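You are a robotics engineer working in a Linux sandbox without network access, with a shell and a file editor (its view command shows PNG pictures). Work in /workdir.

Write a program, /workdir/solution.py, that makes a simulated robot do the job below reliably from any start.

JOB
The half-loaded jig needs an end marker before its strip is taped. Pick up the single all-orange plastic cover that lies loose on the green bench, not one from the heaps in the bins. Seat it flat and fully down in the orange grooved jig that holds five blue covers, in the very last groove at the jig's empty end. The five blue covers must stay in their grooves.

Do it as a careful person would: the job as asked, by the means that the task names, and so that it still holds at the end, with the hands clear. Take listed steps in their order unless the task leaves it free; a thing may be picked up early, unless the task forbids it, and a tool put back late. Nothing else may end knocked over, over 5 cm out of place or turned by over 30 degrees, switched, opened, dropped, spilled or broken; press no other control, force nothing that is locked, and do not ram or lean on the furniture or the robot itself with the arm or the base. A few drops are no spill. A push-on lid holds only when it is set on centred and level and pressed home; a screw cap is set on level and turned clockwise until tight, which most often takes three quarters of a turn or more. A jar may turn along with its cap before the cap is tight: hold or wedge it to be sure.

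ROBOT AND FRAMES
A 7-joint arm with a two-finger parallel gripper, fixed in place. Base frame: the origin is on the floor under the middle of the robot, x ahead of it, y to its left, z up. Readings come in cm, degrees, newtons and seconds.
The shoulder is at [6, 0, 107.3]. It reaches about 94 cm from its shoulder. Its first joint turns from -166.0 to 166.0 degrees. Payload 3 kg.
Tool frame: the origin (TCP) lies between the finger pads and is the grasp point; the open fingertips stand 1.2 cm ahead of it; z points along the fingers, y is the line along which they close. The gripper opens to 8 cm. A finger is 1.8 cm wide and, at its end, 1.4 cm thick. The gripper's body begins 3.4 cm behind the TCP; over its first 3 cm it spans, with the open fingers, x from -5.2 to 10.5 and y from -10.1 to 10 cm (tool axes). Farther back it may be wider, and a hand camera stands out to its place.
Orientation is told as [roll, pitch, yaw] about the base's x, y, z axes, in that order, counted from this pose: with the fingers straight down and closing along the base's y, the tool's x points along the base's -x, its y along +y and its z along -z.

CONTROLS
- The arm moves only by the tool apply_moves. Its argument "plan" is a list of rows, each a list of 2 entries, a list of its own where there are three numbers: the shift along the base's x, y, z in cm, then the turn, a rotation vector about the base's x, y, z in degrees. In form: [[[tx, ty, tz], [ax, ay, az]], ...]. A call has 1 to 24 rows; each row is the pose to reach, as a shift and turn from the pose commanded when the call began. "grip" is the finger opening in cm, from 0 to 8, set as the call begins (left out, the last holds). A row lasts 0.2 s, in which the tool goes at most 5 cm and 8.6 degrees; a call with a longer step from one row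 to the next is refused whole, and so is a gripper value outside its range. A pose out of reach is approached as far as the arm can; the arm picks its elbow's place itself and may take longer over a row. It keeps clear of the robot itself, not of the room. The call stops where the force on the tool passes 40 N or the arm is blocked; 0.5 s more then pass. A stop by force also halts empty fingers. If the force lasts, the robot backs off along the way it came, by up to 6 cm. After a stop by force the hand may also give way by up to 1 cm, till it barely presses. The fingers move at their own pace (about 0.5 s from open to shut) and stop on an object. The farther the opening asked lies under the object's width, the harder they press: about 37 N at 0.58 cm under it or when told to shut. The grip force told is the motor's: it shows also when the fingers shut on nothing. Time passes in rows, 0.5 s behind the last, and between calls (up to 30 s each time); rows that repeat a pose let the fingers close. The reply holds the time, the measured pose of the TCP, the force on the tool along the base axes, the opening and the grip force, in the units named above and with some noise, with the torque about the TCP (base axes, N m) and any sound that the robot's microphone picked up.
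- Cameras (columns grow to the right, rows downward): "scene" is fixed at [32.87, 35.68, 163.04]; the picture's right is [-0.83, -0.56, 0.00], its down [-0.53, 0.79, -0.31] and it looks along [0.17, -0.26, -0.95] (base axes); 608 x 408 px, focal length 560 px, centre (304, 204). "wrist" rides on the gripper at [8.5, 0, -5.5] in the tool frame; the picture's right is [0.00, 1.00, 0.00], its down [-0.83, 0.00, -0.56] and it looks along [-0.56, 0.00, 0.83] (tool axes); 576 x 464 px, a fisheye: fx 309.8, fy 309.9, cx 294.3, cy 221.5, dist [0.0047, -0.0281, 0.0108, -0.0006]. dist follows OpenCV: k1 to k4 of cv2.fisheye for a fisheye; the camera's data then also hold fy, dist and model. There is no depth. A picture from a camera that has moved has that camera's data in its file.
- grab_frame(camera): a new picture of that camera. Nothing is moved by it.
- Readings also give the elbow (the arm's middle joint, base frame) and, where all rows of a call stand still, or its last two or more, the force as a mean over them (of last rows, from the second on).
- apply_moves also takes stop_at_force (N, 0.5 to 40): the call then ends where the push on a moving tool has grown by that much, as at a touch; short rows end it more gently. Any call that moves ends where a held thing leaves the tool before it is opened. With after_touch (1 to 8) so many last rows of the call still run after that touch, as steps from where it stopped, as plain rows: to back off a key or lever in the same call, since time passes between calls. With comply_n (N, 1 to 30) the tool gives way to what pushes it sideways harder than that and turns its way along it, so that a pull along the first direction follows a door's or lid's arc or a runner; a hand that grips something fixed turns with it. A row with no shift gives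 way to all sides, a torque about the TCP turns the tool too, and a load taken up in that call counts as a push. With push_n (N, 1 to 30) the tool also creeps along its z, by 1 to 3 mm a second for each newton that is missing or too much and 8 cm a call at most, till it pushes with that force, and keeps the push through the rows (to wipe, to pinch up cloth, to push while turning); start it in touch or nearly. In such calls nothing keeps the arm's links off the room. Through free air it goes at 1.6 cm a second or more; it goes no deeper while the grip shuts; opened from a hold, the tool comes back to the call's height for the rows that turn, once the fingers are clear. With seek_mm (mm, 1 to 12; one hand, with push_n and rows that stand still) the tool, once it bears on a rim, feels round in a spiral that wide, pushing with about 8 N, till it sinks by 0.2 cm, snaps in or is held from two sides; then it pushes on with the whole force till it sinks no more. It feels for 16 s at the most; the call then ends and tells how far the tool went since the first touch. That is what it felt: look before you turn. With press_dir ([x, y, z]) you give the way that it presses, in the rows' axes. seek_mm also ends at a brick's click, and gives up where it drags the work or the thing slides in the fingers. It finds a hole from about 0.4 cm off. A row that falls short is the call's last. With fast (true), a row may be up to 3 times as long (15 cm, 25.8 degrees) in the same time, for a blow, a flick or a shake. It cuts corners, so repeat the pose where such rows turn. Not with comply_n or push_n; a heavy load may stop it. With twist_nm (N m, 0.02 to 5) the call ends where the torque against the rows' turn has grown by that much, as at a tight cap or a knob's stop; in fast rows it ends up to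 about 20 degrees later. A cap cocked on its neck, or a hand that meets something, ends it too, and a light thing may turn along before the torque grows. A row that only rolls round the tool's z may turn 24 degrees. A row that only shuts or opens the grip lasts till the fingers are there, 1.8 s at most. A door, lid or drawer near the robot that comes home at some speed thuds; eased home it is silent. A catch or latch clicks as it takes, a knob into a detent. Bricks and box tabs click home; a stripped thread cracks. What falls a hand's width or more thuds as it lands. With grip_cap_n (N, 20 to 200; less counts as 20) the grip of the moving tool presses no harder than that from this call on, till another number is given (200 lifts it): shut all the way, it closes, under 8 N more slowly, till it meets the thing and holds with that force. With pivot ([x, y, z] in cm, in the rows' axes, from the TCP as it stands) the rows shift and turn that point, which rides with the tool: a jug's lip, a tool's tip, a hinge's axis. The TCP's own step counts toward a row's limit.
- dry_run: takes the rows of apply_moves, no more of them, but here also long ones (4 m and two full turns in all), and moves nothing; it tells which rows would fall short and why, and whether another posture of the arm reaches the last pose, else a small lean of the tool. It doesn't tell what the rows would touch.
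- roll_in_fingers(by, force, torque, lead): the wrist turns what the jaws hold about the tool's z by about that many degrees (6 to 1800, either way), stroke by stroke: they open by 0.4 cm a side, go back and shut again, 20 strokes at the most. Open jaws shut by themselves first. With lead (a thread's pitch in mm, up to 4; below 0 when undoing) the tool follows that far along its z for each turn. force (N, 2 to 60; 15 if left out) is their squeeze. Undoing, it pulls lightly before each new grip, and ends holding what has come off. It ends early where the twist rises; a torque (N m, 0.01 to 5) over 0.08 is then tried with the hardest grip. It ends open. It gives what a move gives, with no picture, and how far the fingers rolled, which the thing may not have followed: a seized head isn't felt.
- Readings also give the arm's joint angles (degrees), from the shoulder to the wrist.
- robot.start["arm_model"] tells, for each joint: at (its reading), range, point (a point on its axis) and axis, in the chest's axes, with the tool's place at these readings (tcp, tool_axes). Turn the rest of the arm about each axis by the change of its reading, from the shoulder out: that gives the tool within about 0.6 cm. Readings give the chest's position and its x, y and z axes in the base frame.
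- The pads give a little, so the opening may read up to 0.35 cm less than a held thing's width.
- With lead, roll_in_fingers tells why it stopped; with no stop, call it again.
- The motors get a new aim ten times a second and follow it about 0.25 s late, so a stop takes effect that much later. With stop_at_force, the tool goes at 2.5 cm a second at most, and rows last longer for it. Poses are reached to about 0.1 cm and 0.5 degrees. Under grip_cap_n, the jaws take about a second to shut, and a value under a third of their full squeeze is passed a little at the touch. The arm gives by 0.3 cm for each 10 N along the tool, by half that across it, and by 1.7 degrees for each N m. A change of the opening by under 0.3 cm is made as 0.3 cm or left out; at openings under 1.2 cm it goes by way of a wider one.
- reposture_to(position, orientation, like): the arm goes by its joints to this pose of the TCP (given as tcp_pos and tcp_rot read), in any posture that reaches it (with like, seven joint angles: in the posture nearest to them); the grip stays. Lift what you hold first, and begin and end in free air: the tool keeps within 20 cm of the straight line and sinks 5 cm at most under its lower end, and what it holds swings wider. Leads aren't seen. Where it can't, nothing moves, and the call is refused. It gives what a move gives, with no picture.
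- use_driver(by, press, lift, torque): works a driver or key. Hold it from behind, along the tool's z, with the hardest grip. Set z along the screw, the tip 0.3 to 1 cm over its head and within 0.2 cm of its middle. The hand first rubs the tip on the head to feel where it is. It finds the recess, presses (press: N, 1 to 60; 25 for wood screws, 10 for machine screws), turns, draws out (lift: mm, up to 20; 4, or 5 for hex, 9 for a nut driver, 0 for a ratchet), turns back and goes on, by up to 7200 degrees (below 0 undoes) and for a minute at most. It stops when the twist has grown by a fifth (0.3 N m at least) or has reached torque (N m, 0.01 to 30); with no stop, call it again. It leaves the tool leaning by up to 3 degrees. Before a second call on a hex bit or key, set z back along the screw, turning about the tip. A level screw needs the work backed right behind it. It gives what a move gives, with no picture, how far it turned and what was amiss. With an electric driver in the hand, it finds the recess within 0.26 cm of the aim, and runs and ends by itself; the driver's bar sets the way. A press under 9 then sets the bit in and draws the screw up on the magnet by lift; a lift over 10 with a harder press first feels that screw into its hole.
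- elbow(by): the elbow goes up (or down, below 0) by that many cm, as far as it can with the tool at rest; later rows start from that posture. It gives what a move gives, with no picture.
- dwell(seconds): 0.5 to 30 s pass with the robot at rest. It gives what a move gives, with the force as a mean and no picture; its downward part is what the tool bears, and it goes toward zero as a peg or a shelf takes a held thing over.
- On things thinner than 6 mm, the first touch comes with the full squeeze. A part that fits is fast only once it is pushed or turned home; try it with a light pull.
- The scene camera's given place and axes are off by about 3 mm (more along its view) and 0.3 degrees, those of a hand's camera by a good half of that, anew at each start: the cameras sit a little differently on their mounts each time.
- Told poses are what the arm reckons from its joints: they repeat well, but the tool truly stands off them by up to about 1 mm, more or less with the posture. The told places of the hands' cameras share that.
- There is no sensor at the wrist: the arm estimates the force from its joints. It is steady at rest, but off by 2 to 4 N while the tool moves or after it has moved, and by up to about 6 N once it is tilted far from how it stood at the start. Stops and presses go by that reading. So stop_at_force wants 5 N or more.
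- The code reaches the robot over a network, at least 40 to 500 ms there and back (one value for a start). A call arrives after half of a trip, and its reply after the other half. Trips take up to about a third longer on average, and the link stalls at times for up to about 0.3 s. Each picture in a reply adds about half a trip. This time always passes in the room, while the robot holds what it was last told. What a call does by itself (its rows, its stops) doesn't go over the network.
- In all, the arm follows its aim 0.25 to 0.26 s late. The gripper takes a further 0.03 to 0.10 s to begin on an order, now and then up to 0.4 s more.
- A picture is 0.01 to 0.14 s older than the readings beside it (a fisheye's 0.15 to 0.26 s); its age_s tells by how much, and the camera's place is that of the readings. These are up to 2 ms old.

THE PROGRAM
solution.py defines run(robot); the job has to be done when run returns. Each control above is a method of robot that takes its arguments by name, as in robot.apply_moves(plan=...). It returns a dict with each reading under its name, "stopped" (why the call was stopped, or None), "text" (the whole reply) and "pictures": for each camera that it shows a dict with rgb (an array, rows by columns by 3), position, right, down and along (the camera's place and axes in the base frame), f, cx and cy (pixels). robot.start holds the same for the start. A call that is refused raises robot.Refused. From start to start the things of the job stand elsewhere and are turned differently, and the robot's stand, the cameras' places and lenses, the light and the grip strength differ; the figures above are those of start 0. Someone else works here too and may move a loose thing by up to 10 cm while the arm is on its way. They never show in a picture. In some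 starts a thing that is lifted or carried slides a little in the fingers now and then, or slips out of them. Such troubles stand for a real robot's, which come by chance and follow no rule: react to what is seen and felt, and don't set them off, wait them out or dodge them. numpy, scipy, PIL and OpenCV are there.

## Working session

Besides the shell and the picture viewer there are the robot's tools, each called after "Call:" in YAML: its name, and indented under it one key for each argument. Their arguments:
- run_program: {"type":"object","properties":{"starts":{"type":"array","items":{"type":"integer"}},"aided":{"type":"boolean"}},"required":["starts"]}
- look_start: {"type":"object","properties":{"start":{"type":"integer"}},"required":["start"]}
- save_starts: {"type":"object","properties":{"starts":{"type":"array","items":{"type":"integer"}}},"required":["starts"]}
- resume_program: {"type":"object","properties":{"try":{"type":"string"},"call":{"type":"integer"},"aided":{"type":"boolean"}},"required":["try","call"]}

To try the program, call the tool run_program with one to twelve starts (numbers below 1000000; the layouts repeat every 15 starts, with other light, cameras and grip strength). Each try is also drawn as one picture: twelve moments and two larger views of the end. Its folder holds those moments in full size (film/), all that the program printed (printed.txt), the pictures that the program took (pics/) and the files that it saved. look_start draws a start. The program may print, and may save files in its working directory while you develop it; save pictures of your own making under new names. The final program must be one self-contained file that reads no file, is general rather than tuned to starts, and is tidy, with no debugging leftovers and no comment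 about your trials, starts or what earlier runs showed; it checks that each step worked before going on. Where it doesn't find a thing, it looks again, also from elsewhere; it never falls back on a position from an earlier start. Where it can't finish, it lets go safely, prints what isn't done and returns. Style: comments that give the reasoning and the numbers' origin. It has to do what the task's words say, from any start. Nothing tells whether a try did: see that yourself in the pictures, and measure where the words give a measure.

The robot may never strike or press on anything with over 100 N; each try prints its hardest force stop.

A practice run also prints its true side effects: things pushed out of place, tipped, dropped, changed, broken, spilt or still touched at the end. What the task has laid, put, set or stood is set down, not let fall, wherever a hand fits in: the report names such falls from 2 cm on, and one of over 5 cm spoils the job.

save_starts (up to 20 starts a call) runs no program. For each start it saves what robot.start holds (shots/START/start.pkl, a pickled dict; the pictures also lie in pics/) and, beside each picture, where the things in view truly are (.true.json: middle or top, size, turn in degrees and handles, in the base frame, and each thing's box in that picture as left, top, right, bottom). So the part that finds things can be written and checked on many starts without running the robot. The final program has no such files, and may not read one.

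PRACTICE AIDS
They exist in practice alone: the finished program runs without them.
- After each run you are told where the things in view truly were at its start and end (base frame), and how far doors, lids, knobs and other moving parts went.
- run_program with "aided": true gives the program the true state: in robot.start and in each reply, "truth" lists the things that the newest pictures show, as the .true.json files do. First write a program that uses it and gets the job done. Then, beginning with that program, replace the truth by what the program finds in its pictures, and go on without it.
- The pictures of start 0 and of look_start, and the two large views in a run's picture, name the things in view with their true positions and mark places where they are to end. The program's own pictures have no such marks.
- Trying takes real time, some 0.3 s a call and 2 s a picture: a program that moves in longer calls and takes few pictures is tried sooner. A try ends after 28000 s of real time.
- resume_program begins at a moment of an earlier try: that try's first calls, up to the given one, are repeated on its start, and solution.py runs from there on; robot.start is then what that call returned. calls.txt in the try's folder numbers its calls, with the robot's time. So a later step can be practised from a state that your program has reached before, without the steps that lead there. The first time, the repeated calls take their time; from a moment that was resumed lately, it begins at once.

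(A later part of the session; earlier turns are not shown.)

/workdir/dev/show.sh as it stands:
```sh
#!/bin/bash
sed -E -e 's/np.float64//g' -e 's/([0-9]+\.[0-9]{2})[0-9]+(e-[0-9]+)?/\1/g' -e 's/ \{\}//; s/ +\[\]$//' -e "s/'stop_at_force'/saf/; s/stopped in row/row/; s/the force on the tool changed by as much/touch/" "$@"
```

```bash
cd /workdir; for f in $(grep -l "passed its limit" runs/*/log.txt); do echo $f; grep -B2 -A1 "passed its limit" $f | bash dev/show.sh | cut -c1-200; done
```

```text
runs/009_start1/log.txt
   cover Pose(x=(41.04), y=(65.55), z=(76.40), yaw=(140.75), slope=(-6.37))
  [12] t=19 [41.04, 65.54, 77.27] [0.0, 0.2, 140.7] F [1.7, 1.1, 1.1] w 0.41 45.5 {'grip': 0}
  [13] t=20 [41.0, 65.5, 77.23] [0.0, 0.1, 140.7] F [1.1, 0.7, 0.7] w 2.5 0.0 {'grip': 2.8} row 1: the force on the tool passed its limit at
  [14] t=21 [40.99, 65.53, 87.97] [0.0, 0.1, 140.6] F [0.3, 0.1, -0.5] w 2.5 0.1
runs/014_start0/log.txt
  [223] t=275 [45.76, 38.06, 77.25] [-0.1, -0.3, 96.3] F [-3.3, -0.9, 4.6] w 0.0 26.3
  [224] look wrist T [48.2, 36.2, 77.5] y-3 t37 z[75.7, 79.3] rel(0.9,1.4)
  [225] t=276 [45.57, 38.89, 77.23] [0.0, 0.1, 96.4] F [-0.2, 1.0, -0.3] w 0.0 0.0 {saf: 15} row 4: the force on the tool passed its limit at
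  [226] t=278 [45.59, 38.83, 82.03] [0.0, 0.0, 96.4] F [-1.0, 0.2, -0.9] w 0.0 0.2
runs/016_start21/log.txt
  [32] t=50 [17.78, 71.78, 78.61] [-0.2, 0.1, 60.1] F [1.0, -1.1, -0.5] w 0.0 23.5 {saf: 8.0}
  [33] t=55 [17.76, 71.8, 77.72] [-0.2, 0.2, 60.1] F [-0.5, 1.5, 0.7] w 0.0 23.0 {saf: 6.0} row 21: touch
  [34] t=57 [19.89, 71.04, 77.72] [0.1, 0.2, 60.1] F [0.4, 3.1, 3.0] w 0.0 0.2 {'push_n': 7.0} row 8: the force on the tool passed its limit at
  [35] t=58 [19.85, 71.12, 79.71] [0.1, 0.1, 60.1] F [3.1, 0.1, -0.9] w 0.0 0.1
--
  [42] t=73 [19.27, 71.25, 78.59] [0.0, 0.0, 70.3] F [1.2, 1.0, 0.0] w 0.0 23.0 {saf: 8.0}
  [43] t=78 [19.23, 71.19, 77.72] [0.0, 0.1, 70.3] F [1.0, -0.7, 1.4] w 0.0 23.2 {saf: 6.0} row 20: touch
  [44] t=80 [20.5, 70.87, 77.74] [0.2, 0.0, 70.2] F [0.7, 0.1, -0.3] w 0.0 0.2 {'push_n': 7.0} row 5: the force on the tool passed its limit at
  [45] t=81 [20.5, 70.84, 79.71] [0.2, -0.1, 70.2] F [0.2, 1.3, -0.3] w 0.0 0.1
--
  [52] t=95 [19.67, 71.29, 78.63] [-0.2, -0.2, 70.3] F [0.2, 0.6, 0.3] w 0.0 27.3 {saf: 8.0}
  [53] t=100 [19.69, 71.27, 77.73] [-0.2, -0.1, 70.3] F [1.2, 1.8, 0.6] w 0.0 28.0 {saf: 6.0} row 21: touch
  [54] t=102 [20.88, 70.87, 77.75] [0.1, -0.2, 70.2] F [-0.3, 1.6, 1.4] w 0.0 0.1 {'push_n': 7.0} row 6: the force on the tool passed its limit at
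  [55] t=103 [20.83, 70.86, 79.71] [0.1, -0.3, 70.3] F [1.8, 0.8, -1.7] w 0.0 0.1
--
  [62] t=117 [20.3, 71.14, 78.62] [-0.1, 0.1, 100.1] F [-0.3, -0.9, -1.7] w 0.0 28.0 {saf: 8.0}
  [63] t=122 [20.31, 71.12, 77.72] [-0.1, 0.1, 100.1] F [0.3, -0.3, -0.1] w 0.0 28.0 {saf: 6.0} row 20: touch
  [64] t=125 [23.52, 69.56, 77.72] [0.2, -0.2, 100.1] F [-2.0, -1.6, 2.3] w 0.02 0.9 {'push_n': 7.0} row 12: the force on the tool passed its limit at
  [65] t=126 [23.54, 69.56, 79.62] [0.1, -0.2, 100.1] F [0.0, -1.6, -1.9] w 0.0 0.1
--
  [126] t=244 [24.35, 71.59, 78.57] [-0.2, -0.1, 120.2] F [1.1, 0.6, -2.0] w 0.0 26.9 {saf: 8.0}
  [127] t=248 [24.34, 71.54, 77.72] [-0.2, -0.1, 120.2] F [0.2, 0.1, -1.7] w 0.0 26.9 {saf: 6.0} row 22: touch
  [128] t=251 [27.13, 69.88, 77.24] [-0.2, -0.3, 120.2] F [-2.0, 1.1, 2.2] w 0.0 0.2 {'push_n': 7.0} row 10: the force on the tool passed its limit at
  [129] t=252 [27.14, 69.87, 79.26] [-0.3, -0.3, 120.2] F [0.9, 1.9, -1.2] w 0.0 0.1
--
  [136] t=264 [25.81, 71.24, 78.63] [-0.2, 0.2, 130.0] F [0.7, 0.7, -1.3] w 0.0 28.1 {saf: 8.0}
  [137] t=269 [25.84, 71.29, 77.7] [-0.2, 0.2, 130.0] F [-2.0, -1.0, -0.6] w 0.0 28.3 {saf: 6.0} row 20: touch
  [138] t=270 [26.57, 71.12, 77.72] [-0.2, 0.0, 130.0] F [0.4, -0.5, 0.2] w 0.0 0.1 {'push_n': 7.0} row 4: the force on the tool passed its limit at
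  [139] t=272 [26.53, 71.17, 79.68] [-0.2, 0.0, 130.0] F [0.5, 1.8, -0.9] w 0.0 0.1
--
  [224] t=430 [28.5, 70.26, 78.6] [-0.2, 0.2, 69.7] F [0.3, 2.5, -1.3] w 0.0 28.1 {saf: 8.0}
  [225] t=434 [28.49, 70.22, 77.72] [-0.2, 0.2, 69.7] F [2.2, 0.7, -0.9] w 0.0 28.2 {saf: 6.0} row 20: touch
  [226] t=436 [29.84, 70.08, 77.75] [0.1, -0.1, 69.8] F [-0.6, 1.0, 1.0] w 0.0 0.0 {'push_n': 7.0} row 6: the force on the tool passed its limit at
  [227] t=437 [29.79, 70.15, 79.64] [0.0, 0.0, 69.8] F [-0.2, 0.4, -1.0] w 0.0 0.0
--
  [262] t=522 [31.76, 68.45, 78.66] [-0.1, 0.0, 60.0] F [-1.3, 1.5, 0.3] w 0.0 26.9 {saf: 8.0}
  [263] t=528 [31.71, 68.44, 77.7] [-0.1, 0.1, 60.0] F [-1.3, 2.3, 2.0] w 0.0 26.9 {saf: 6.0} row 22: touch
  [264] t=529 [32.47, 68.58, 77.7] [0.0, 0.0, 60.0] F [0.2, 0.7, -0.5] w 0.0 0.2 {'push_n': 7.0} row 4: the force on the tool passed its limit at
  [265] t=530 [32.41, 68.54, 79.7] [0.0, 0.0, 60.1] F [1.4, -0.6, -1.0] w 0.0 0.1
--
  [303] t=600 [31.66, 66.04, 78.58] [-0.2, 0.1, 59.9] F [1.1, 0.7, -0.4] w 0.0 26.9 {saf: 8.0}
  [304] t=604 [31.71, 66.04, 77.72] [-0.2, 0.1, 59.9] F [-0.5, 1.6, -0.2] w 0.0 26.7 {saf: 6.0} row 21: touch
  [305] t=606 [31.79, 66.87, 77.71] [-0.3, 0.3, 59.9] F [1.8, 0.0, 1.1] w 0.02 0.6 {'push_n': 7.0} row 4: the force on the tool passed its limit at
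  [306] t=607 [31.82, 66.88, 79.7] [-0.3, 0.2, 59.9] F [0.7, 1.6, -0.5] w 0.0 0.2
runs/016_start26/log.txt
  [32] t=46 [20.64, 66.03, 78.6] [0.1, 0.1, 130.0] F [-1.8, -0.5, 1.3] w 0.0 24.0 {saf: 8.0}
  [33] t=51 [20.62, 66.03, 77.68] [0.1, 0.1, 130.0] F [0.7, -2.2, 2.5] w 0.0 24.2 {saf: 6.0} row 20: touch
  [34] t=52 [22.53, 65.1, 77.73] [0.0, -0.3, 129.5] F [1.6, -1.0, -1.4] w 0.0 0.0 {'push_n': 7.0} row 7: the force on the tool passed its limit at
  [35] t=54 [22.31, 65.22, 79.75] [-0.1, -0.3, 129.7] F [0.6, -1.2, -0.8] w 0.0 0.0
--
  [64] t=98 [22.85, 64.49, 78.59] [0.1, 0.2, 60.0] F [-0.3, -1.9, 2.7] w 0.0 22.0 {saf: 8.0}
  [65] t=103 [22.82, 64.5, 77.71] [0.1, 0.2, 60.0] F [-0.6, -1.2, 2.4] w 0.0 22.4 {saf: 6.0} row 22: touch
  [66] t=106 [26.09, 62.58, 77.68] [0.3, 0.4, 59.9] F [-0.5, -1.2, 2.9] w 0.02 0.2 {'push_n': 7.0} row 12: the force on the tool passed its limit at
  [67] t=107 [25.99, 62.62, 79.69] [-0.2, 0.2, 60.0] F [-0.2, -0.9, 0.5] w 0.0 0.0
--
  [84] t=145 [25.57, 62.21, 78.61] [-0.1, 0.3, 50.1] F [-0.2, -1.1, 1.0] w 0.0 24.4 {saf: 8.0}
  [85] t=150 [25.54, 62.2, 77.7] [0.0, 0.3, 50.1] F [0.3, -1.9, 1.8] w 0.0 24.1 {saf: 6.0} row 20: touch
  [86] t=152 [25.65, 60.95, 77.71] [0.0, 0.1, 50.1] F [-1.7, -0.6, 2.8] w 0.0 0.0 {'push_n': 7.0} row 6: the force on the tool passed its limit at
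  [87] t=153 [25.54, 61.01, 79.72] [0.1, 0.1, 50.1] F [-0.9, -1.6, -1.0] w 0.0 0.1
--
  [117] t=199 [17.85, 65.4, 78.61] [0.2, -0.3, 110.1] F [-1.8, -1.2, 1.9] w 0.0 24.2 {saf: 8.0}
  [118] t=204 [17.87, 65.36, 77.71] [0.2, -0.3, 110.0] F [0.7, -1.9, 2.6] w 0.0 24.5 {saf: 6.0} row 21: touch
  [119] t=206 [19.61, 65.05, 77.72] [0.3, -0.3, 110.1] F [-1.8, -1.1, 3.3] w 0.0 0.0 {'push_n': 7.0} row 7: the force on the tool passed its limit at
  [120] t=207 [19.56, 65.17, 79.69] [0.3, -0.4, 110.1] F [-0.2, -1.8, 0.5] w 0.0 0.1
runs/016_start27/log.txt
  [50] t=83 [29.89, 61.71, 78.53] [-0.2, 0.1, 70.3] F [-1.1, -1.4, 0.7] w 0.0 31.3 {saf: 8.0}
  [51] t=88 [29.91, 61.68, 77.63] [-0.2, 0.1, 70.3] F [-0.5, -0.9, 2.5] w 0.0 31.0 {saf: 6.0} row 20: touch
  [52] t=89 [30.13, 62.54, 77.65] [-0.2, 0.2, 70.3] F [0.8, 0.3, 2.2] w 0.0 0.0 {'push_n': 7.0} row 4: the force on the tool passed its limit at
  [53] t=90 [30.14, 62.54, 79.59] [-0.1, 0.1, 70.3] F [-0.7, 0.7, -0.8] w 0.0 0.0
--
  [60] t=104 [29.93, 61.98, 78.57] [0.2, 0.1, 80.2] F [-0.3, 0.4, 1.2] w 0.0 25.8 {saf: 8.0}
  [61] t=108 [29.94, 61.98, 77.65] [0.2, 0.1, 80.2] F [-0.9, -1.2, 2.2] w 0.0 26.3 {saf: 6.0} row 21: touch
  [62] t=110 [30.27, 62.86, 77.66] [0.2, 0.1, 80.2] F [-0.2, -2.5, 0.7] w 0.0 0.0 {'push_n': 7.0} row 4: the force on the tool passed its limit at
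  [63] t=111 [30.24, 62.81, 79.62] [0.2, 0.1, 80.2] F [0.1, 0.1, -0.9] w 0.0 0.2
--
  [70] t=124 [30.11, 62.18, 78.58] [0.1, 0.1, 70.0] F [0.5, 0.1, 1.4] w 0.0 34.3 {saf: 8.0}
  [71] t=129 [30.1, 62.19, 77.65] [0.1, 0.1, 70.0] F [-0.3, -0.9, 1.2] w 0.0 34.5 {saf: 6.0} row 22: touch
  [72] t=131 [30.13, 63.19, 77.65] [0.0, 0.2, 69.9] F [-1.7, -2.0, 0.7] w 0.0 0.1 {'push_n': 7.0} row 5: the force on the tool passed its limit at
  [73] t=132 [30.19, 63.12, 79.7] [0.0, 0.1, 69.9] F [0.8, 0.7, -0.5] w 0.0 0.1
--
  [80] t=146 [30.22, 62.7, 78.5] [0.1, 0.2, 59.9] F [0.7, -1.4, 2.0] w 0.0 33.6 {saf: 8.0}
  [81] t=151 [30.19, 62.65, 77.67] [0.1, 0.2, 59.8] F [-1.1, -0.2, 1.9] w 0.0 34.1 {saf: 6.0} row 21: touch
  [82] t=152 [31.24, 63.08, 77.66] [0.3, 0.2, 59.9] F [-0.4, -2.1, 0.4] w 0.0 0.2 {'push_n': 7.0} row 5: the force on the tool passed its limit at
  [83] t=154 [31.25, 63.1, 79.66] [0.2, 0.1, 59.9] F [0.1, 0.5, -0.5] w 0.0 0.1
runs/016_start5/log.txt
  [370] t=648 [19.17, 67.88, 88.27] [-0.2, 0.2, 146.3] F [0.4, -0.3, -0.8] w 7.99 0.1
  [371] t=650 [15.76, 68.5, 88.23] [-0.1, 0.1, 129.9] F [-0.4, -1.1, -1.3] w 0.0 19.9 {'grip': 0.0}
  [372] t=655 [15.8, 68.54, 78.95] [-0.2, 0.1, 129.9] F [0.1, 0.9, 0.7] w 0.0 0.0 {saf: 8.0} row 4: the force on the tool passed its limit at
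  [373] t=656 [15.79, 68.53, 78.93] [-0.2, 0.1, 129.9] F [0.1, 0.7, 0.7] w 3.51 0.2 {'grip': 3.5}
runs/017_start0/log.txt
  [38] t=62 [63.51, 15.13, 77.73] [-0.4, -0.1, -161.0] F [-0.2, 0.6, 0.3] w 0.0 25.0 {saf: 6.0} row 16: touch
  [39] t=62 [63.52, 15.13, 77.72] [0.1, 0.0, -161.0] F [-0.2, 0.5, 2.7] w 0.0 25.2
  [40] t=64 [62.96, 16.38, 77.73] [0.3, 0.0, -161.0] F [-1.4, 0.7, 1.2] w 0.0 0.2 row 6: the force on the tool passed its limit at
  [41] t=65 [62.96, 16.37, 82.04] [-0.2, 0.1, -161.0] F [-1.3, 0.0, -1.1] w 0.0 0.2
--
  [47] t=75 [63.42, 15.39, 77.72] [-0.2, 0.0, -161.0] F [-0.4, 0.7, 0.1] w 0.0 0.0 {saf: 6.0} row 18: touch
  [48] t=76 [63.42, 15.39, 77.71] [-0.1, 0.1, -161.0] F [-2.8, 0.0, 6.1] w 0.0 0.1
  [49] t=77 [63.69, 15.51, 77.73] [-0.2, 0.0, -161.0] F [-0.9, -0.5, -1.1] w 0.0 0.0 row 3: the force on the tool passed its limit at
  [50] t=78 [63.7, 15.55, 81.97] [0.0, -0.2, -160.9] F [-1.5, 0.4, 0.0] w 0.0 0.0
--
  [140] t=231 [63.84, 16.5, 77.74] [0.0, 0.2, 110.9] F [-0.7, -0.6, 1.2] w 1.99 0.3 {saf: 6.0} row 16: touch
  [141] t=232 [63.84, 16.5, 77.73] [0.0, 0.2, 110.9] F [-0.9, -0.6, 3.2] w 2.03 0.4
  [142] t=234 [65.62, 17.15, 77.74] [0.0, 0.2, 110.9] F [-1.3, 0.5, 0.1] w 1.99 0.0 row 7: the force on the tool passed its limit at
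  [143] t=235 [65.6, 17.16, 81.96] [0.0, 0.2, 110.9] F [-0.8, 0.8, -0.5] w 1.99 0.1
runs/029_start19/log.txt
  [81] t=164 [40.0, 42.66, 77.4] [0.0, 0.2, 127.0] F [-0.6, 1.1, 2.2] w 6.05 35.9 {saf: 6.0}
  [82] t=167 [40.03, 42.67, 77.23] [0.0, 0.0, 126.7] F [-0.9, 0.8, 2.5] w 6.05 35.9 {saf: 6.0} row 10: touch
  [83] t=168 [39.99, 42.66, 77.27] [0.0, 0.0, 126.7] F [-0.7, 0.6, 1.6] w 7.63 0.1 {'grip': 7.6} row 1: the force on the tool passed its limit at
  [84] t=170 [39.95, 42.7, 78.06] [0.1, -30.1, 126.7] F [-0.8, 0.1, 0.0] w 6.65 0.0
```

```bash
cd /workdir; for s in 9 19; do bash dev/show.sh runs/029_start$s/log.txt | grep -A14 "TURN" | grep -E "\[-?[0-9.]+, (-[23][0-9]|[456][0-9])\.[0-9], |RES" | cut -c1-150; bash dev/show.sh runs/029_start$s/log.txt | grep RES; done | grep -E "touch|RES|, 6[45]\.[0-9], " | head -70
```

```text
  [169] t=295 [-1.88, 59.2, 77.25] [0.2, 0.0, -142.7] F [1.3, 0.3, 0.2] w 6.01 40.6 {saf: 6.0} row 8: touch a
  [172] t=302 [-1.97, 59.14, 77.53] [-0.2, -30.1, -142.7] F [1.8, 2.0, 1.0] w 7.63 0.1 {saf: 6.0} row 13: touch
  [214] t=381 [-4.08, 59.65, 77.5] [0.0, -29.7, -140.7] F [0.6, 0.9, 1.3] w 7.6 0.0 {saf: 6.0} row 14: touch
  [218] t=391 [-4.06, 59.61, 78.2] [0.1, 59.5, -140.3] F [1.8, -1.6, 0.1] w 5.98 40.7 {saf: 6.0} row 12: touch
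  [243] t=434 [-2.83, 60.6, 77.25] [0.1, 0.0, -156.6] F [1.2, -1.0, -0.5] w 5.98 41.3 {saf: 6.0} row 6: touch a
  [246] t=442 [-2.71, 60.68, 77.5] [0.0, -30.0, -156.7] F [1.5, 2.0, 0.3] w 7.6 0.1 {saf: 6.0} row 14: touch
  [250] t=452 [-2.68, 60.69, 78.21] [-0.5, 59.6, -157.0] F [3.1, -2.1, 2.3] w 6.04 41.3 {saf: 6.0} row 13: touch
  [300] t=547 [-1.85, 58.76, 77.49] [0.0, -30.1, -142.4] F [1.4, 0.7, 0.3] w 7.63 0.1 {saf: 6.0} row 14: touch
  [304] t=558 [-1.86, 58.79, 78.23] [0.0, 59.8, -142.2] F [2.6, -1.0, -0.2] w 5.98 40.7 {saf: 6.0} row 12: touch
  [343] t=634 [-2.04, 59.13, 77.49] [0.0, -25.1, -142.4] F [2.2, 1.0, 1.0] w 7.56 0.0 {saf: 6.0} row 15: touch
  [346] t=641 [-1.97, 59.22, 78.8] [0.1, 64.7, -142.3] F [2.6, -1.8, 2.3] w 5.95 40.9
  [347] t=643 [-1.98, 59.23, 78.78] [0.2, 64.5, -142.1] F [1.0, -3.9, -3.3] w 5.95 41.2 {saf: 6.0} row 5: touch a
  [348] t=645 [-2.03, 59.14, 78.79] [0.5, 64.8, -141.9] F [3.8, -2.3, 0.7] w 7.56 0.1 {'grip': 7.6}
  [349] t=647 [-2.06, 59.16, 88.2] [-0.2, 64.9, -142.5] F [3.0, -1.3, -3.3] w 7.56 0.1
RES (-25, 65) 0.1 keel seen True -> 180 [0.6 0.6] True
  [418] t=772 [-3.84, 57.31, 77.5] [-0.1, -29.9, -140.2] F [0.4, 0.3, 0.6] w 7.56 0.6 {saf: 6.0} row 13: touch
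  [423] t=786 [-3.91, 57.34, 77.63] [0.1, 54.4, -139.9] F [2.2, -1.0, -1.5] w 6.04 40.7 {saf: 6.0} row 9: touch a
  [451] t=837 [-2.58, 58.39, 77.5] [0.0, -30.0, -141.8] F [1.4, 1.7, -1.6] w 7.6 0.1 {saf: 6.0} row 14: touch
  [456] t=850 [-2.6, 58.44, 77.47] [0.1, 50.0, -141.8] F [2.5, -0.5, -0.7] w 6.04 40.9 {saf: 6.0} row 11: touch
RES (-30, 60) 0.1 keel seen True -> 0 [-2.4  1.4] True
RES (-30, 60) 0.1 keel seen True -> 180 [-1.6 -0.1] True
RES (-30, 60) -0.1 keel seen True -> 0 [-0.4 -0. ] True
RES (-30, 60) 0.3 keel seen True -> 0 [-0.3  0. ] True
RES (-25, 65) 0.1 keel seen True -> 0 [-0.   0.1] True
RES (-25, 65) 0.1 keel seen True -> 180 [0.6 0.6] True
RES (-30, 55) 0.1 keel seen True -> 180 [-1.9 -0.1] True
RES (-30, 50) 0.1 keel seen True -> 180 [-1.8 -0.1] True
  [53] t=107 [39.95, 43.08, 77.5] [0.0, -29.9, 126.9] F [-0.2, 0.6, 1.9] w 7.63 0.1 {saf: 6.0} row 14: touch
  [57] t=117 [39.95, 43.1, 78.23] [0.0, 59.8, 127.0] F [-1.3, -1.2, 4.4] w 6.0 35.5 {saf: 6.0} row 11: touch
  [85] t=174 [39.98, 42.7, 77.47] [0.1, -30.1, 126.7] F [-0.6, -0.4, 2.1] w 6.65 0.1 {saf: 6.0} row 14: touch
  [89] t=185 [40.02, 42.75, 78.26] [-0.4, 59.9, 126.6] F [-0.9, -0.9, 4.8] w 6.02 36.3 {saf: 6.0} row 12: touch
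  [140] t=285 [40.01, 43.14, 77.5] [0.0, -29.9, 127.0] F [-0.1, 0.3, 1.9] w 7.66 0.1 {saf: 6.0} row 14: touch
  [144] t=296 [39.97, 43.16, 78.22] [-0.1, 59.5, 127.0] F [-1.1, 0.3, 3.0] w 6.05 36.2 {saf: 6.0} row 12: touch
  [195] t=395 [39.82, 43.52, 77.52] [-0.2, -29.9, 127.5] F [-1.0, 0.3, 3.0] w 7.63 0.8 {saf: 6.0} row 13: touch
  [224] t=453 [39.79, 43.72, 77.47] [0.0, -24.9, 127.2] F [-0.2, 0.9, 1.5] w 7.66 0.6 {saf: 6.0} row 15: touch
  [227] t=460 [39.86, 43.79, 78.82] [-0.5, 64.5, 126.7] F [0.7, -2.0, 8.6] w 6.05 35.7
  [228] t=462 [39.9, 43.77, 78.78] [-0.1, 64.4, 127.0] F [-0.4, -0.3, 5.5] w 6.05 36.0 {saf: 6.0} row 6: touch a
  [229] t=464 [39.8, 43.79, 78.81] [-0.2, 64.6, 126.9] F [0.5, -1.2, 5.4] w 7.63 0.0 {'grip': 7.6}
  [230] t=466 [39.74, 43.74, 88.18] [-0.3, 65.0, 126.8] F [-1.4, -0.5, 1.9] w 7.63 0.1
  [256] t=518 [39.96, 43.34, 77.48] [-0.1, -25.0, 127.1] F [-1.2, -0.5, 2.6] w 7.63 0.2 {saf: 6.0} row 14: touch
  [259] t=526 [39.93, 43.37, 78.81] [-0.1, 64.7, 126.8] F [-1.2, 0.8, 3.5] w 6.02 36.4
  [260] t=528 [39.94, 43.33, 78.78] [-0.1, 64.4, 126.8] F [-0.6, -0.9, 4.4] w 6.02 36.1 {saf: 6.0} row 5: touch a
  [261] t=530 [39.93, 43.35, 78.83] [-0.2, 64.9, 126.7] F [-0.9, -0.1, 4.1] w 7.63 0.0 {'grip': 7.6}
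  [262] t=532 [40.0, 43.3, 88.17] [-0.4, 65.1, 126.5] F [-1.3, -0.6, 2.6] w 7.63 0.0
  [311] t=628 [39.88, 43.41, 77.51] [0.0, -30.1, 127.0] F [-0.7, 0.7, 1.1] w 7.61 0.1 {saf: 6.0} row 14: touch
  [316] t=642 [39.86, 43.39, 77.7] [0.1, 54.9, 127.0] F [-0.1, -0.8, 3.1] w 6.0 35.7 {saf: 6.0} row 6: touch a
  [344] t=698 [39.92, 42.94, 77.51] [0.0, -30.0, 126.6] F [0.3, 0.5, 1.0] w 7.63 0.0 {saf: 6.0} row 14: touch
  [349] t=712 [39.9, 42.92, 77.52] [-0.1, 49.9, 126.7] F [-0.9, -0.2, 2.1] w 6.0 35.6 {saf: 6.0} row 11: touch
RES (-30, 60) 0.1 keel seen True -> 180 [-1.9 -0.1] True
RES (-30, 60) 0.1 keel seen True -> 0 [-0.4 -0. ] True
RES (-30, 60) -0.1 keel seen True -> 0 [-0.4 -0. ] True
RES (-30, 60) 0.3 keel seen True -> 180 [-1.6  1. ] True
RES (-25, 65) 0.1 keel seen True -> 180 [-2.1 -0.2] True
RES (-25, 65) 0.1 keel seen True -> 0 [-0.1 -0.1] True
RES (-30, 55) 0.1 keel seen True -> 180 [-1.9 -0. ] True
RES (-30, 50) 0.1 keel seen True -> 180 [-2.  -0.1] True
```

```bash
cd /workdir; cat dev/ed.py; cat src/20_vision.py
```

```text
def sub(path,old,new,count=1):
    s=open(path).read();assert s.count(old)>=1,(path,old[:50]);open(path,'w').write(s.replace(old,new) if count==0 else s.replace(old,new,count))
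def between(path,a,b,new):
    s=open(path).read();i=s.index(a);j=s.index(b,i) if b else len(s);open(path,'w').write(s[:i]+new+s[j:])
H,V,R,A,J=['/workdir/src/%s.py'%n for n in ('10_head','20_vision','25_room','30_hand','40_job')]
# ---------------------------------------------------------------- geometry

def heading(yaw):
    return np.array([np.cos(np.radians(yaw)), np.sin(np.radians(yaw))])


def bearing(points):
    """The direction in which points lie from the shoulder."""
    return np.degrees(np.arctan2(points[..., 1] - SHOULDER[1], points[..., 0] - SHOULDER[0]))


def wrap(angle, period=360.0):
    return (angle + period / 2) % period - period / 2


def lattice(x0, x1, y0, y1, step):
    """Points that fill a rectangle, its border included."""
    xs = np.linspace(x0, x1, max(2, round((x1 - x0) / step) + 1))
    ys = np.linspace(y0, y1, max(2, round((y1 - y0) / step) + 1))
    return np.stack(np.meshgrid(xs, ys), -1).reshape(-1, 2)


@dataclass
class Pose:
    """A thing's middle, the height of its outline, and where its long axis points.

    The jig's axis points to its empty end. A slope above 0 lifts the end that the
    axis points to.
    """
    x: float
    y: float
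    z: float
    yaw: float
    slope: float = 0.0

    @property
    def xy(self):
        return np.array([self.x, self.y])

    def world(self, local):
        """Base-frame points for points (along, across) in the thing's own plane."""
        local = np.asarray(local, float)
        along, across = local[..., :1], local[..., 1:]
        rise = np.radians(self.slope)
        xy = self.xy + along * np.cos(rise) * heading(self.yaw) + across * heading(self.yaw + 90)
        return np.concatenate([xy, self.z + along * np.sin(rise)], -1)

    def local(self, points):
        offset = np.asarray(points, float)[..., :2] - self.xy
        return np.stack([offset @ heading(self.yaw), offset @ heading(self.yaw + 90)], -1)


def box_distance(pose, length, width, points):
    """Distance of points from a rectangle, below 0 inside it."""
    out = np.abs(pose.local(points)) - [length / 2, width / 2]
    return np.linalg.norm(np.maximum(out, 0), axis=-1) + np.minimum(out.max(-1), 0)


def jig_outline():
    """Points and outward normals on the long sides and the four ears of the jig's top.

    The notches between the ears are left out: a cover beside one would pass for its edge.
    """
    rows = []
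    for side in (-1, 1):
        rows += [(x, side * JIG_W / 2, 0, side) for x in np.linspace(-7.8, 7.8, 40)]
        for ear in (-1, 1):
            rows += [(side * JIG_L / 2, ear * y, side, 0) for y in np.linspace(2.35, 3.15, 9)]
    return np.array(rows, float)


def cover_outline():
    """Points and outward normals on the cover's rim: two straights, two half circles."""
    radius, straight = COVER_W / 2, (COVER_L - COVER_W) / 2
    rows = []
    for side in (-1, 1):
        rows += [(x, side * radius, 0, side) for x in np.linspace(-straight, straight, 25)]
        for angle in np.linspace(-70, 70, 15):
            nx, ny = heading(angle)
            rows.append((side * (straight + radius * nx), radius * ny, side * nx, ny))
    return np.array(rows, float)


JIG_OUTLINE, COVER_OUTLINE = jig_outline(), cover_outline()
COVER_CORE = lattice(-2.4, 2.4, -0.3, 0.3, 0.2)[None]


# ---------------------------------------------------------------- pictures

def white_balance(picture):
    """Channel gains that make the picture's dull parts (floor, arm, fingers) grey."""
    rgb = cv2.blur(np.asarray(picture["rgb"], np.float32)[..., :3], (5, 5)).reshape(-1, 3)
    high, low = rgb.max(1), rgb.min(1)
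    dull = rgb[(high - low < 0.35 * high) & (high > 50) & (high < 235)]
    if len(dull) < 2000:
        return np.ones(3, np.float32)
    return np.median(dull.mean(1, keepdims=True) / dull, axis=0)


class View:
    """One picture: its camera model and its colour classes."""

    def __init__(self, picture, gains):
        self.cam = picture
        self.position = np.array(picture["position"], float)
        self.axes = np.array([picture["right"], picture["down"], picture["along"]], float)
        self.rgb = np.asarray(picture["rgb"], np.float32)[..., :3] * gains
        self.r, self.g, self.b = cv2.split(cv2.GaussianBlur(self.rgb, (0, 0), 0.7))

    def project(self, points):
        x, y, z = np.moveaxis((np.asarray(points, float) - self.position) @ self.axes.T, -1, 0)
        radius = np.hypot(x, y) + 1e-9
        if self.cam.get("model") == "fisheye":
            angle = np.arctan2(radius, z)
            bend = sum(k * angle ** (2 * i + 2) for i, k in enumerate(self.cam["dist"]))
            scale = np.where(angle < 1.4, angle * (1 + bend), 9.0) / radius
        else:
            scale = 1 / np.maximum(z, 1e-3)
        return np.stack([self.cam["cx"] + self.cam["f"] * scale * x,
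                         self.cam["cy"] + self.cam.get("fy", self.cam["f"]) * scale * y], -1)

    def sample(self, image, points):
        """An image's values at a 2-D array of base-frame points; 0 outside the picture."""
        pixels = self.project(points).astype(np.float32)
        return cv2.remap(image.astype(np.float32), pixels[..., 0], pixels[..., 1], cv2.INTER_LINEAR)

    # The classes are ratios between channels, so that exposure matters little. Orange is
    # kept wide, since it turns pale yellow where it is overexposed.
    @cached_property
    def orange(self):
        r, g, b = self.r, self.g, self.b
        return (r - b > 0.13 * r + 10) & (r - g > 0.15 * (r - b)) & (g - b > -0.1 * r)

    @cached_property
    def blue(self):
        return (self.b - self.r > 0.2 * self.b + 10) & (self.b - self.g > 0.08 * (self.b - self.r))

    @cached_property
    def bin_blue(self):
        """The bins' blue has less green in it than the covers' film."""
        return self.blue & (self.g - self.r < 0.55 * (self.b - self.r))

    @cached_property
    def lit_blue(self):
        """Bright enough for a bin's rim; its walls, which seem wider from above, are darker."""
        return self.b > 0.8 * np.percentile(self.b[self.bin_blue], 70) if self.bin_blue.any() else self.blue

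    @cached_property
    def green(self):
        return (self.g - self.r > 0.15 * self.g + 3) & (self.g > self.b)

    @cached_property
    def linear(self):
        """The colours in linear light (display gamma 2.2), where white sheen just adds."""
        return (self.rgb / 255) ** 2.2

    @cached_property
    def warmth(self):
        """High on lit orange; low on the jig's shaded walls, the bench and its glare."""
        r, _, b = cv2.split(self.linear)
        return r - b

    @cached_property
    def hue(self):
        """0 for red, 1 for yellow."""
        r, g, b = cv2.split(cv2.GaussianBlur(self.linear, (0, 0), 1.0))
        return (g - b) / np.maximum(r - b, 1e-4)


class TopView:
    """A square, level patch of the world as a View shows it."""

    def __init__(self, view, centre, z, half, cell):
        self.view, self.cell, self.z = view, cell, z
        self.corner = np.asarray(centre, float)[:2] - half
        ticks = np.arange(0, 2 * half + cell / 2, cell)
        self.xy = self.corner + np.stack(np.meshgrid(ticks, ticks), -1)
        points = np.dstack([self.xy, np.full(self.xy.shape[:2], z)])
        self.pixels = view.project(points).astype(np.float32)

    def warp(self, image):
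        return cv2.remap(image.astype(np.float32), self.pixels, None, cv2.INTER_LINEAR)

    def mask(self, image):
        return self.warp(image) > 0.5

    def at(self, image, points):
        """Values of a top-view image at base-frame points."""
        index = np.rint((points[..., :2] - self.corner) / self.cell).astype(int)
        index = np.clip(index, 0, len(image) - 1)
        return image[index[..., 1], index[..., 0]]

    def silhouette(self, jig):
        """What the jig, top and walls, takes up of this view."""
        eye = self.view.position
        rays = [eye[:2] + (self.xy - eye[:2]) * (z - eye[2]) / (self.z - eye[2])
                for z in np.linspace(jig.z - JIG_H, jig.z, 3)]
        return box_distance(jig, JIG_L, JIG_W, rays).min(0) < 0.1

    def disc(self, radius):
        size = 2 * round(radius / self.cell) + 1
        return cv2.getStructuringElement(cv2.MORPH_ELLIPSE, (size, size))

    def grown(self, mask, radius):
        return cv2.dilate(mask.astype(np.uint8), self.disc(radius)) > 0

    def closed(self, mask, radius):
        return cv2.morphologyEx(mask.astype(np.uint8), cv2.MORPH_CLOSE, self.disc(radius)) > 0

    def opened(self, mask, radius):
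        return cv2.morphologyEx(mask.astype(np.uint8), cv2.MORPH_OPEN, self.disc(radius)) > 0

    def distances(self, mask):
        """How far each cell is from the nearest one of the mask."""
        return cv2.distanceTransform((~mask).astype(np.uint8), cv2.DIST_L2, 5) * self.cell

    def blobs(self, mask, least, most):
        """The connected parts of a mask with an area (cm2) between these limits."""
        count, labels, stats, _ = cv2.connectedComponentsWithStats(mask.astype(np.uint8))
        areas = stats[:, cv2.CC_STAT_AREA] * self.cell ** 2
        return [labels == i for i in range(1, count) if least <= areas[i] <= most]


def find_edges(view, image, outline, pose, reach):
    """Where `image` falls off along each normal of an outline, within `reach` of it.

    Gives the indices of the outline points that have such an edge, and its offsets.
    """
    spacing = 0.02
    steps = np.arange(-reach - 0.2, reach + 0.21, spacing)
    rays = pose.world(outline[:, None, :2] + steps[:, None] * outline[:, None, 2:])
    pixels = view.project(rays)
    in_picture = ((pixels > 1) & (pixels < np.array(image.shape[::-1]) - 2)).all((1, 2))
    level = cv2.GaussianBlur(view.sample(image, rays), (0, 0), 2.0, sigmaY=1e-3)
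    fall = -np.gradient(level, axis=1)
    margin = round(0.2 / spacing)
    peak = fall[:, margin:-margin].argmax(1) + margin
    rows = np.arange(len(outline))
    inner, outer = level[rows, peak - margin], level[rows, peak + margin]
    # Contrast is judged ray by ray, as the hand's shadow takes up to 9/10 of the light.
    clear = (inner > 0.03 * np.percentile(inner, 80) + 1e-4) & (outer < 0.6 * inner)
    use = np.flatnonzero(in_picture & clear & (peak > margin) & (peak < len(steps) - margin - 1))
    return use, steps[peak[use]]


def fit_outline(view, image, outline, guess, freedom, reaches):
    """Lay an outline on the edges of `image`. Gives the pose and which points met an edge.

    `freedom` is the prior spread of x, y, z, yaw and slope; `reaches` are the search
    distances of the rounds. A sixth unknown is how many pixels blur has moved all edges out.
    """
    first = np.array([guess.x, guess.y, guess.z, guess.yaw, guess.slope])
    pose, change = guess, np.zeros(6)
    met = np.zeros(len(outline), bool)
    for reach in reaches:
        use, offsets = find_edges(view, image, outline, pose, reach)
        met[:] = False
        if len(use) < 12:
            break
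        points, normals = outline[use, :2], outline[use, 2:]
        edges = view.project(pose.world(points + offsets[:, None] * normals))
        here = view.project(pose.world(points))
        tangent = view.project(pose.world(points + normals[:, ::-1] * [0.01, -0.01])) - here
        outward = tangent[:, ::-1] * [1, -1] / np.linalg.norm(tangent, axis=1, keepdims=True)
        outward *= np.sign(((view.project(pose.world(points + 0.01 * normals)) - here) * outward).sum(1))[:, None]

        def misses(change):
            model = view.project(Pose(*(first + change[:5] * freedom)).world(points))
            return ((model - edges) * outward).sum(1) + 0.3 * change[5]

        def residuals(change):
            miss = misses(change)   # Cauchy-damped from a pixel on, so that strays count little
            return np.concatenate([np.sign(miss) * np.sqrt(np.log1p(miss ** 2)), change])

        change = least_squares(residuals, change, max_nfev=30).x
        pose = Pose(*(first + change[:5] * freedom))
        met[use] = np.abs(misses(change)) < 1.5
    return pose, met


def find_jig(view, centre, bench, half=45.0):
    """The jig with blue covers in one half and bare grooves in the other, or None."""
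    top = TopView(view, centre, bench + JIG_H, half, 0.2)
    orange, blue = top.mask(view.orange), top.mask(view.blue)
    blue = top.closed(blue, 0.5)   # bridges the ribs and the glints on the film
    solid = top.closed(orange | blue, 0.3)
    blue_part, bare_part = lattice(-7.0, -0.5, -2.5, 2.5, 0.7), lattice(0.6, 7.2, -3.0, 3.0, 0.7)
    around = JIG_OUTLINE[::3, :2] + 1.6 * JIG_OUTLINE[::3, 2:]
    best, best_score = None, 0.72
    for blob in top.blobs(blue, 22, 60):   # five covers side by side fill 7.2 x 6.2 cm
        for yaw in np.arange(0, 360, 3.0):
            middle = top.xy[blob].mean(0) - GROOVES[2] * heading(yaw)
            pose = Pose(*middle, top.z, yaw)
            score = (top.at(blue, pose.world(blue_part)).mean()
                     * top.at(orange, pose.world(bare_part)).mean()
                     * (1 - 0.7 * top.at(solid, pose.world(around)).mean()))
            if score > best_score:
                best, best_score = pose, score
    return best and refine_jig(view, best, (1.0, 0.6, 0.3))


def refine_jig(view, guess, reaches, height_freedom=0.2):
    """The jig fitted to the edges of its top face, or None if it is not at the guess."""
    jig, met = fit_outline(view, view.warmth, JIG_OUTLINE, guess,
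                           (1, 1, height_freedom, 5, 1e-3), reaches)
    nx, ny = JIG_OUTLINE[met, 2:].T
    # Both long sides and the empty end must be seen, for they fix the last groove.
    if min((ny > 0).sum(), (ny < 0).sum()) < 8 or (nx > 0).sum() < 6:
        return None
    return jig


def groove(jig, index=-1):
    """The pose of a cover that lies fully down in that groove."""
    x, y, z = jig.world([GROOVES[index], 0.0])
    return Pose(x, y, z - GROOVE_DEPTH + COVER_RIM, jig.yaw - 90)


def find_cover_on_bench(view, centre, bench, jig=None, half=45.0):
    """A lone orange bar of the cover's size with bench around it, or None.

    The covers in the bins fail this: they have no green around them.
    """
    top = TopView(view, centre, bench + COVER_RIM, half, 0.15)
    orange, blue, green = top.mask(view.orange), top.mask(view.blue), top.mask(view.green)
    red_level, green_level = top.warp(view.r), top.warp(view.g)
    pictured = np.pad(top.mask(np.ones_like(view.r))[1:-1, 1:-1], 1)
    # Against the jig or the amber tape (hue 0.8, the cover's 0.3) it shows once they are cut away.
    hidden = top.silhouette(jig) if jig else np.zeros_like(orange)
    orange, blue = orange & ~hidden, blue & ~hidden
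    masks = top.closed(orange, 0.15), top.opened(orange & (top.warp(view.hue) < 0.55), 0.3)
    best, best_misfit = None, 1.0
    for blob in (blob for mask in masks for blob in top.blobs(mask, 4.0, 13.0)):   # it covers 7.7 cm2
        points = top.xy[blob]
        middle = points.mean(0)
        edge = top.grown(blob, 0.5) & ~blob
        ring = top.grown(blob, 2.5) & ~blob & ~edge
        # Parts of jigs make orange bars too: where cut off, beside blue covers, or as
        # side walls, which are darker than the bench. Glare may whiten much of the
        # bench, hence only a fifth of it need be green.
        if (not pictured[edge].all() or blue[edge].mean() > 0.15 or green[ring].mean() < 0.2
                or np.median(red_level[blob]) < np.median(green_level[ring & green])):
            continue
        spread, axes = np.linalg.eigh(np.cov(points.T))
        width, length = np.sqrt(spread * 12) * [1.02, 1.04]   # a bar's sides, for rounded ends
        # Blur and the cover's own side add about 0.2 cm to its width; the jig may hide 0.4.
        slack = 0.4 * (hidden[edge].mean() > 0.15)
        misfit = np.linalg.norm([(length - COVER_L) / 1.1, (width - COVER_W - 0.2 + slack / 2) / (0.6 + slack / 2),
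                                 (orange | blue)[ring].mean() / 0.6, np.linalg.norm(middle - centre[:2]) / 80])
        if misfit < best_misfit:
            best, best_misfit = Pose(*middle, top.z, np.degrees(np.arctan2(axes[1, 1], axes[0, 1]))), misfit
    return best


def coverness(view, jig):
    """1 where a picture has the cover's colour, 0 on the jig's top and off orange.

    The cover's plastic is redder: its hue is about 0.72 of the jig's in the same light.
    """
    bare = jig.world(lattice(0.6, 7.2, -3.3, 3.3, 0.3))[None]
    seen = view.sample(view.orange, bare) > 0.99
    if seen.sum() < 30:
        return np.zeros_like(view.r)
    jig_hue = np.percentile(view.sample(view.hue, bare)[seen], 60)
    return view.orange * np.clip((0.93 - view.hue / jig_hue) / 0.2, 0, 1)


def find_cover_by_jig(view, jig):
    """The cover on the jig, leaning on it or lying close beside it, or None.

    The camera must be low and over the jig: the hand's shade then keeps the two oranges
    from bleaching, and the jig's side walls, as red as the cover, are hidden.
    """
    top = TopView(view, jig.xy, jig.z + COVER_RIM / 2, 14.0, 0.1)
    image = top.warp(coverness(view, jig)) * (box_distance(jig, JIG_L, JIG_W, top.xy) < 5.5)
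    patch = lattice(-4, 4, -4, 4, top.cell).reshape(81, 81, 2)
    best, best_score = None, 0.4   # thin red seams, as round the blue covers, reach about 0.2
    for yaw in np.arange(0, 180, 3.0):
        outside = box_distance(Pose(0, 0, 0, yaw), COVER_L - COVER_W, 0, patch) - COVER_W / 2
        bar, fringe = outside < 0, (outside > 0.15) & (outside < 0.65)
        score = cv2.filter2D(image, -1, bar / bar.sum() - fringe / fringe.sum())
        if score.max() > best_score:
            best, best_score = Pose(*top.xy.reshape(-1, 2)[score.argmax()], top.z, yaw), score.max()
    if best is None:
        return None
    # Only a cover that lies flat on the jig is seen at its full length at this height.
    filled = min(top.at(image, best.world(side * lattice(2.3, 2.9, -0.3, 0.3, 0.1))).mean() for side in (-1, 1))
    if filled > 0.4 and box_distance(jig, JIG_L, JIG_W, best.xy) < 0:
        return best
    # Else each end that is not well over the jig is down on the bench, further along its ray.
    ends, eye = best.world([[-2.5, 0], [2.5, 0]]), view.position
    down = box_distance(jig, JIG_L, JIG_W, ends) > -0.8
    ends[down] = eye + (ends[down] - eye) * (jig.z - JIG_H + COVER_RIM - eye[2]) / (top.z - eye[2])
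    dx, dy, dz = ends[1] - ends[0]
    return Pose(*ends.mean(0), np.degrees(np.arctan2(dy, dx)), np.degrees(np.arctan2(dz, np.hypot(dx, dy))))


def fit_rim(view, image, guess, freedom):
    """The cover fitted to an image that is 1 on it and 0 around, or None if it is not at the guess."""
    image = cv2.GaussianBlur(image.astype(np.float32), (0, 0), 0.8)
    # Seen aslant, its thickness makes it about 0.25 cm wider than its rim.
    outline = COVER_OUTLINE + COVER_OUTLINE[:, 3:] * [0, 0.125, 0, 0]
    cover, met = fit_outline(view, image, outline, guess, freedom, (1.0, 0.5, 0.3, 0.25))
    return cover if met.mean() > 0.55 and view.sample(image, cover.world(COVER_CORE)).mean() > 0.5 else None


def refine_cover(view, guess):
    """The cover on the bench fitted to its rim, or None if it is not at the guess."""
    on_orange = view.sample(view.orange, guess.world(COVER_CORE)) > 0.99
    if on_orange.sum() < 10:
        return None
    # In the hand's shade the amber tape passes for orange, but is yellower than the cover.
    own_hue = np.percentile(view.sample(view.hue, guess.world(COVER_CORE))[on_orange], 75)
    return fit_rim(view, view.orange & (view.hue < own_hue + 0.2), guess, (1, 1, 0.05, 8, 1e-3))


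def shows_keel(view, cover):
    """Whether a close picture shows the creases that run along the cover's underside."""
    along, across = np.arange(-2.2, 2.2, 0.03), np.arange(-0.9, 0.91, 0.03)
    points = cover.world(np.stack(np.meshgrid(along, across), -1))
    profile = np.log(view.sample(view.rgb[..., 1], points) + 5).mean(1)
    # The second derivative passes creases and drops the face's even shading. It comes to
    # 0.0017 at most on the face and to 0.0028 or more on the underside.
    creases = gaussian_filter1d(profile, 2.5, order=2)[np.abs(across) < 0.25]
    return np.sqrt(np.mean(creases ** 2)) > 0.0022


def blue_covers_in_place(view, jig):
    """How many of the first grooves show a blue cover from end to end."""
    strip = lattice(-2.6, 2.6, -0.35, 0.35, 0.1)
    count = 0
    for index in range(BLUE_COUNT):
        points = groove(jig, index).world(strip)[None]
        # Glints whiten parts of the film, so the test is for no orange and some blue.
        count += view.sample(view.orange, points).mean() < 0.15 and view.sample(view.blue, points).mean() > 0.3
    return count
```

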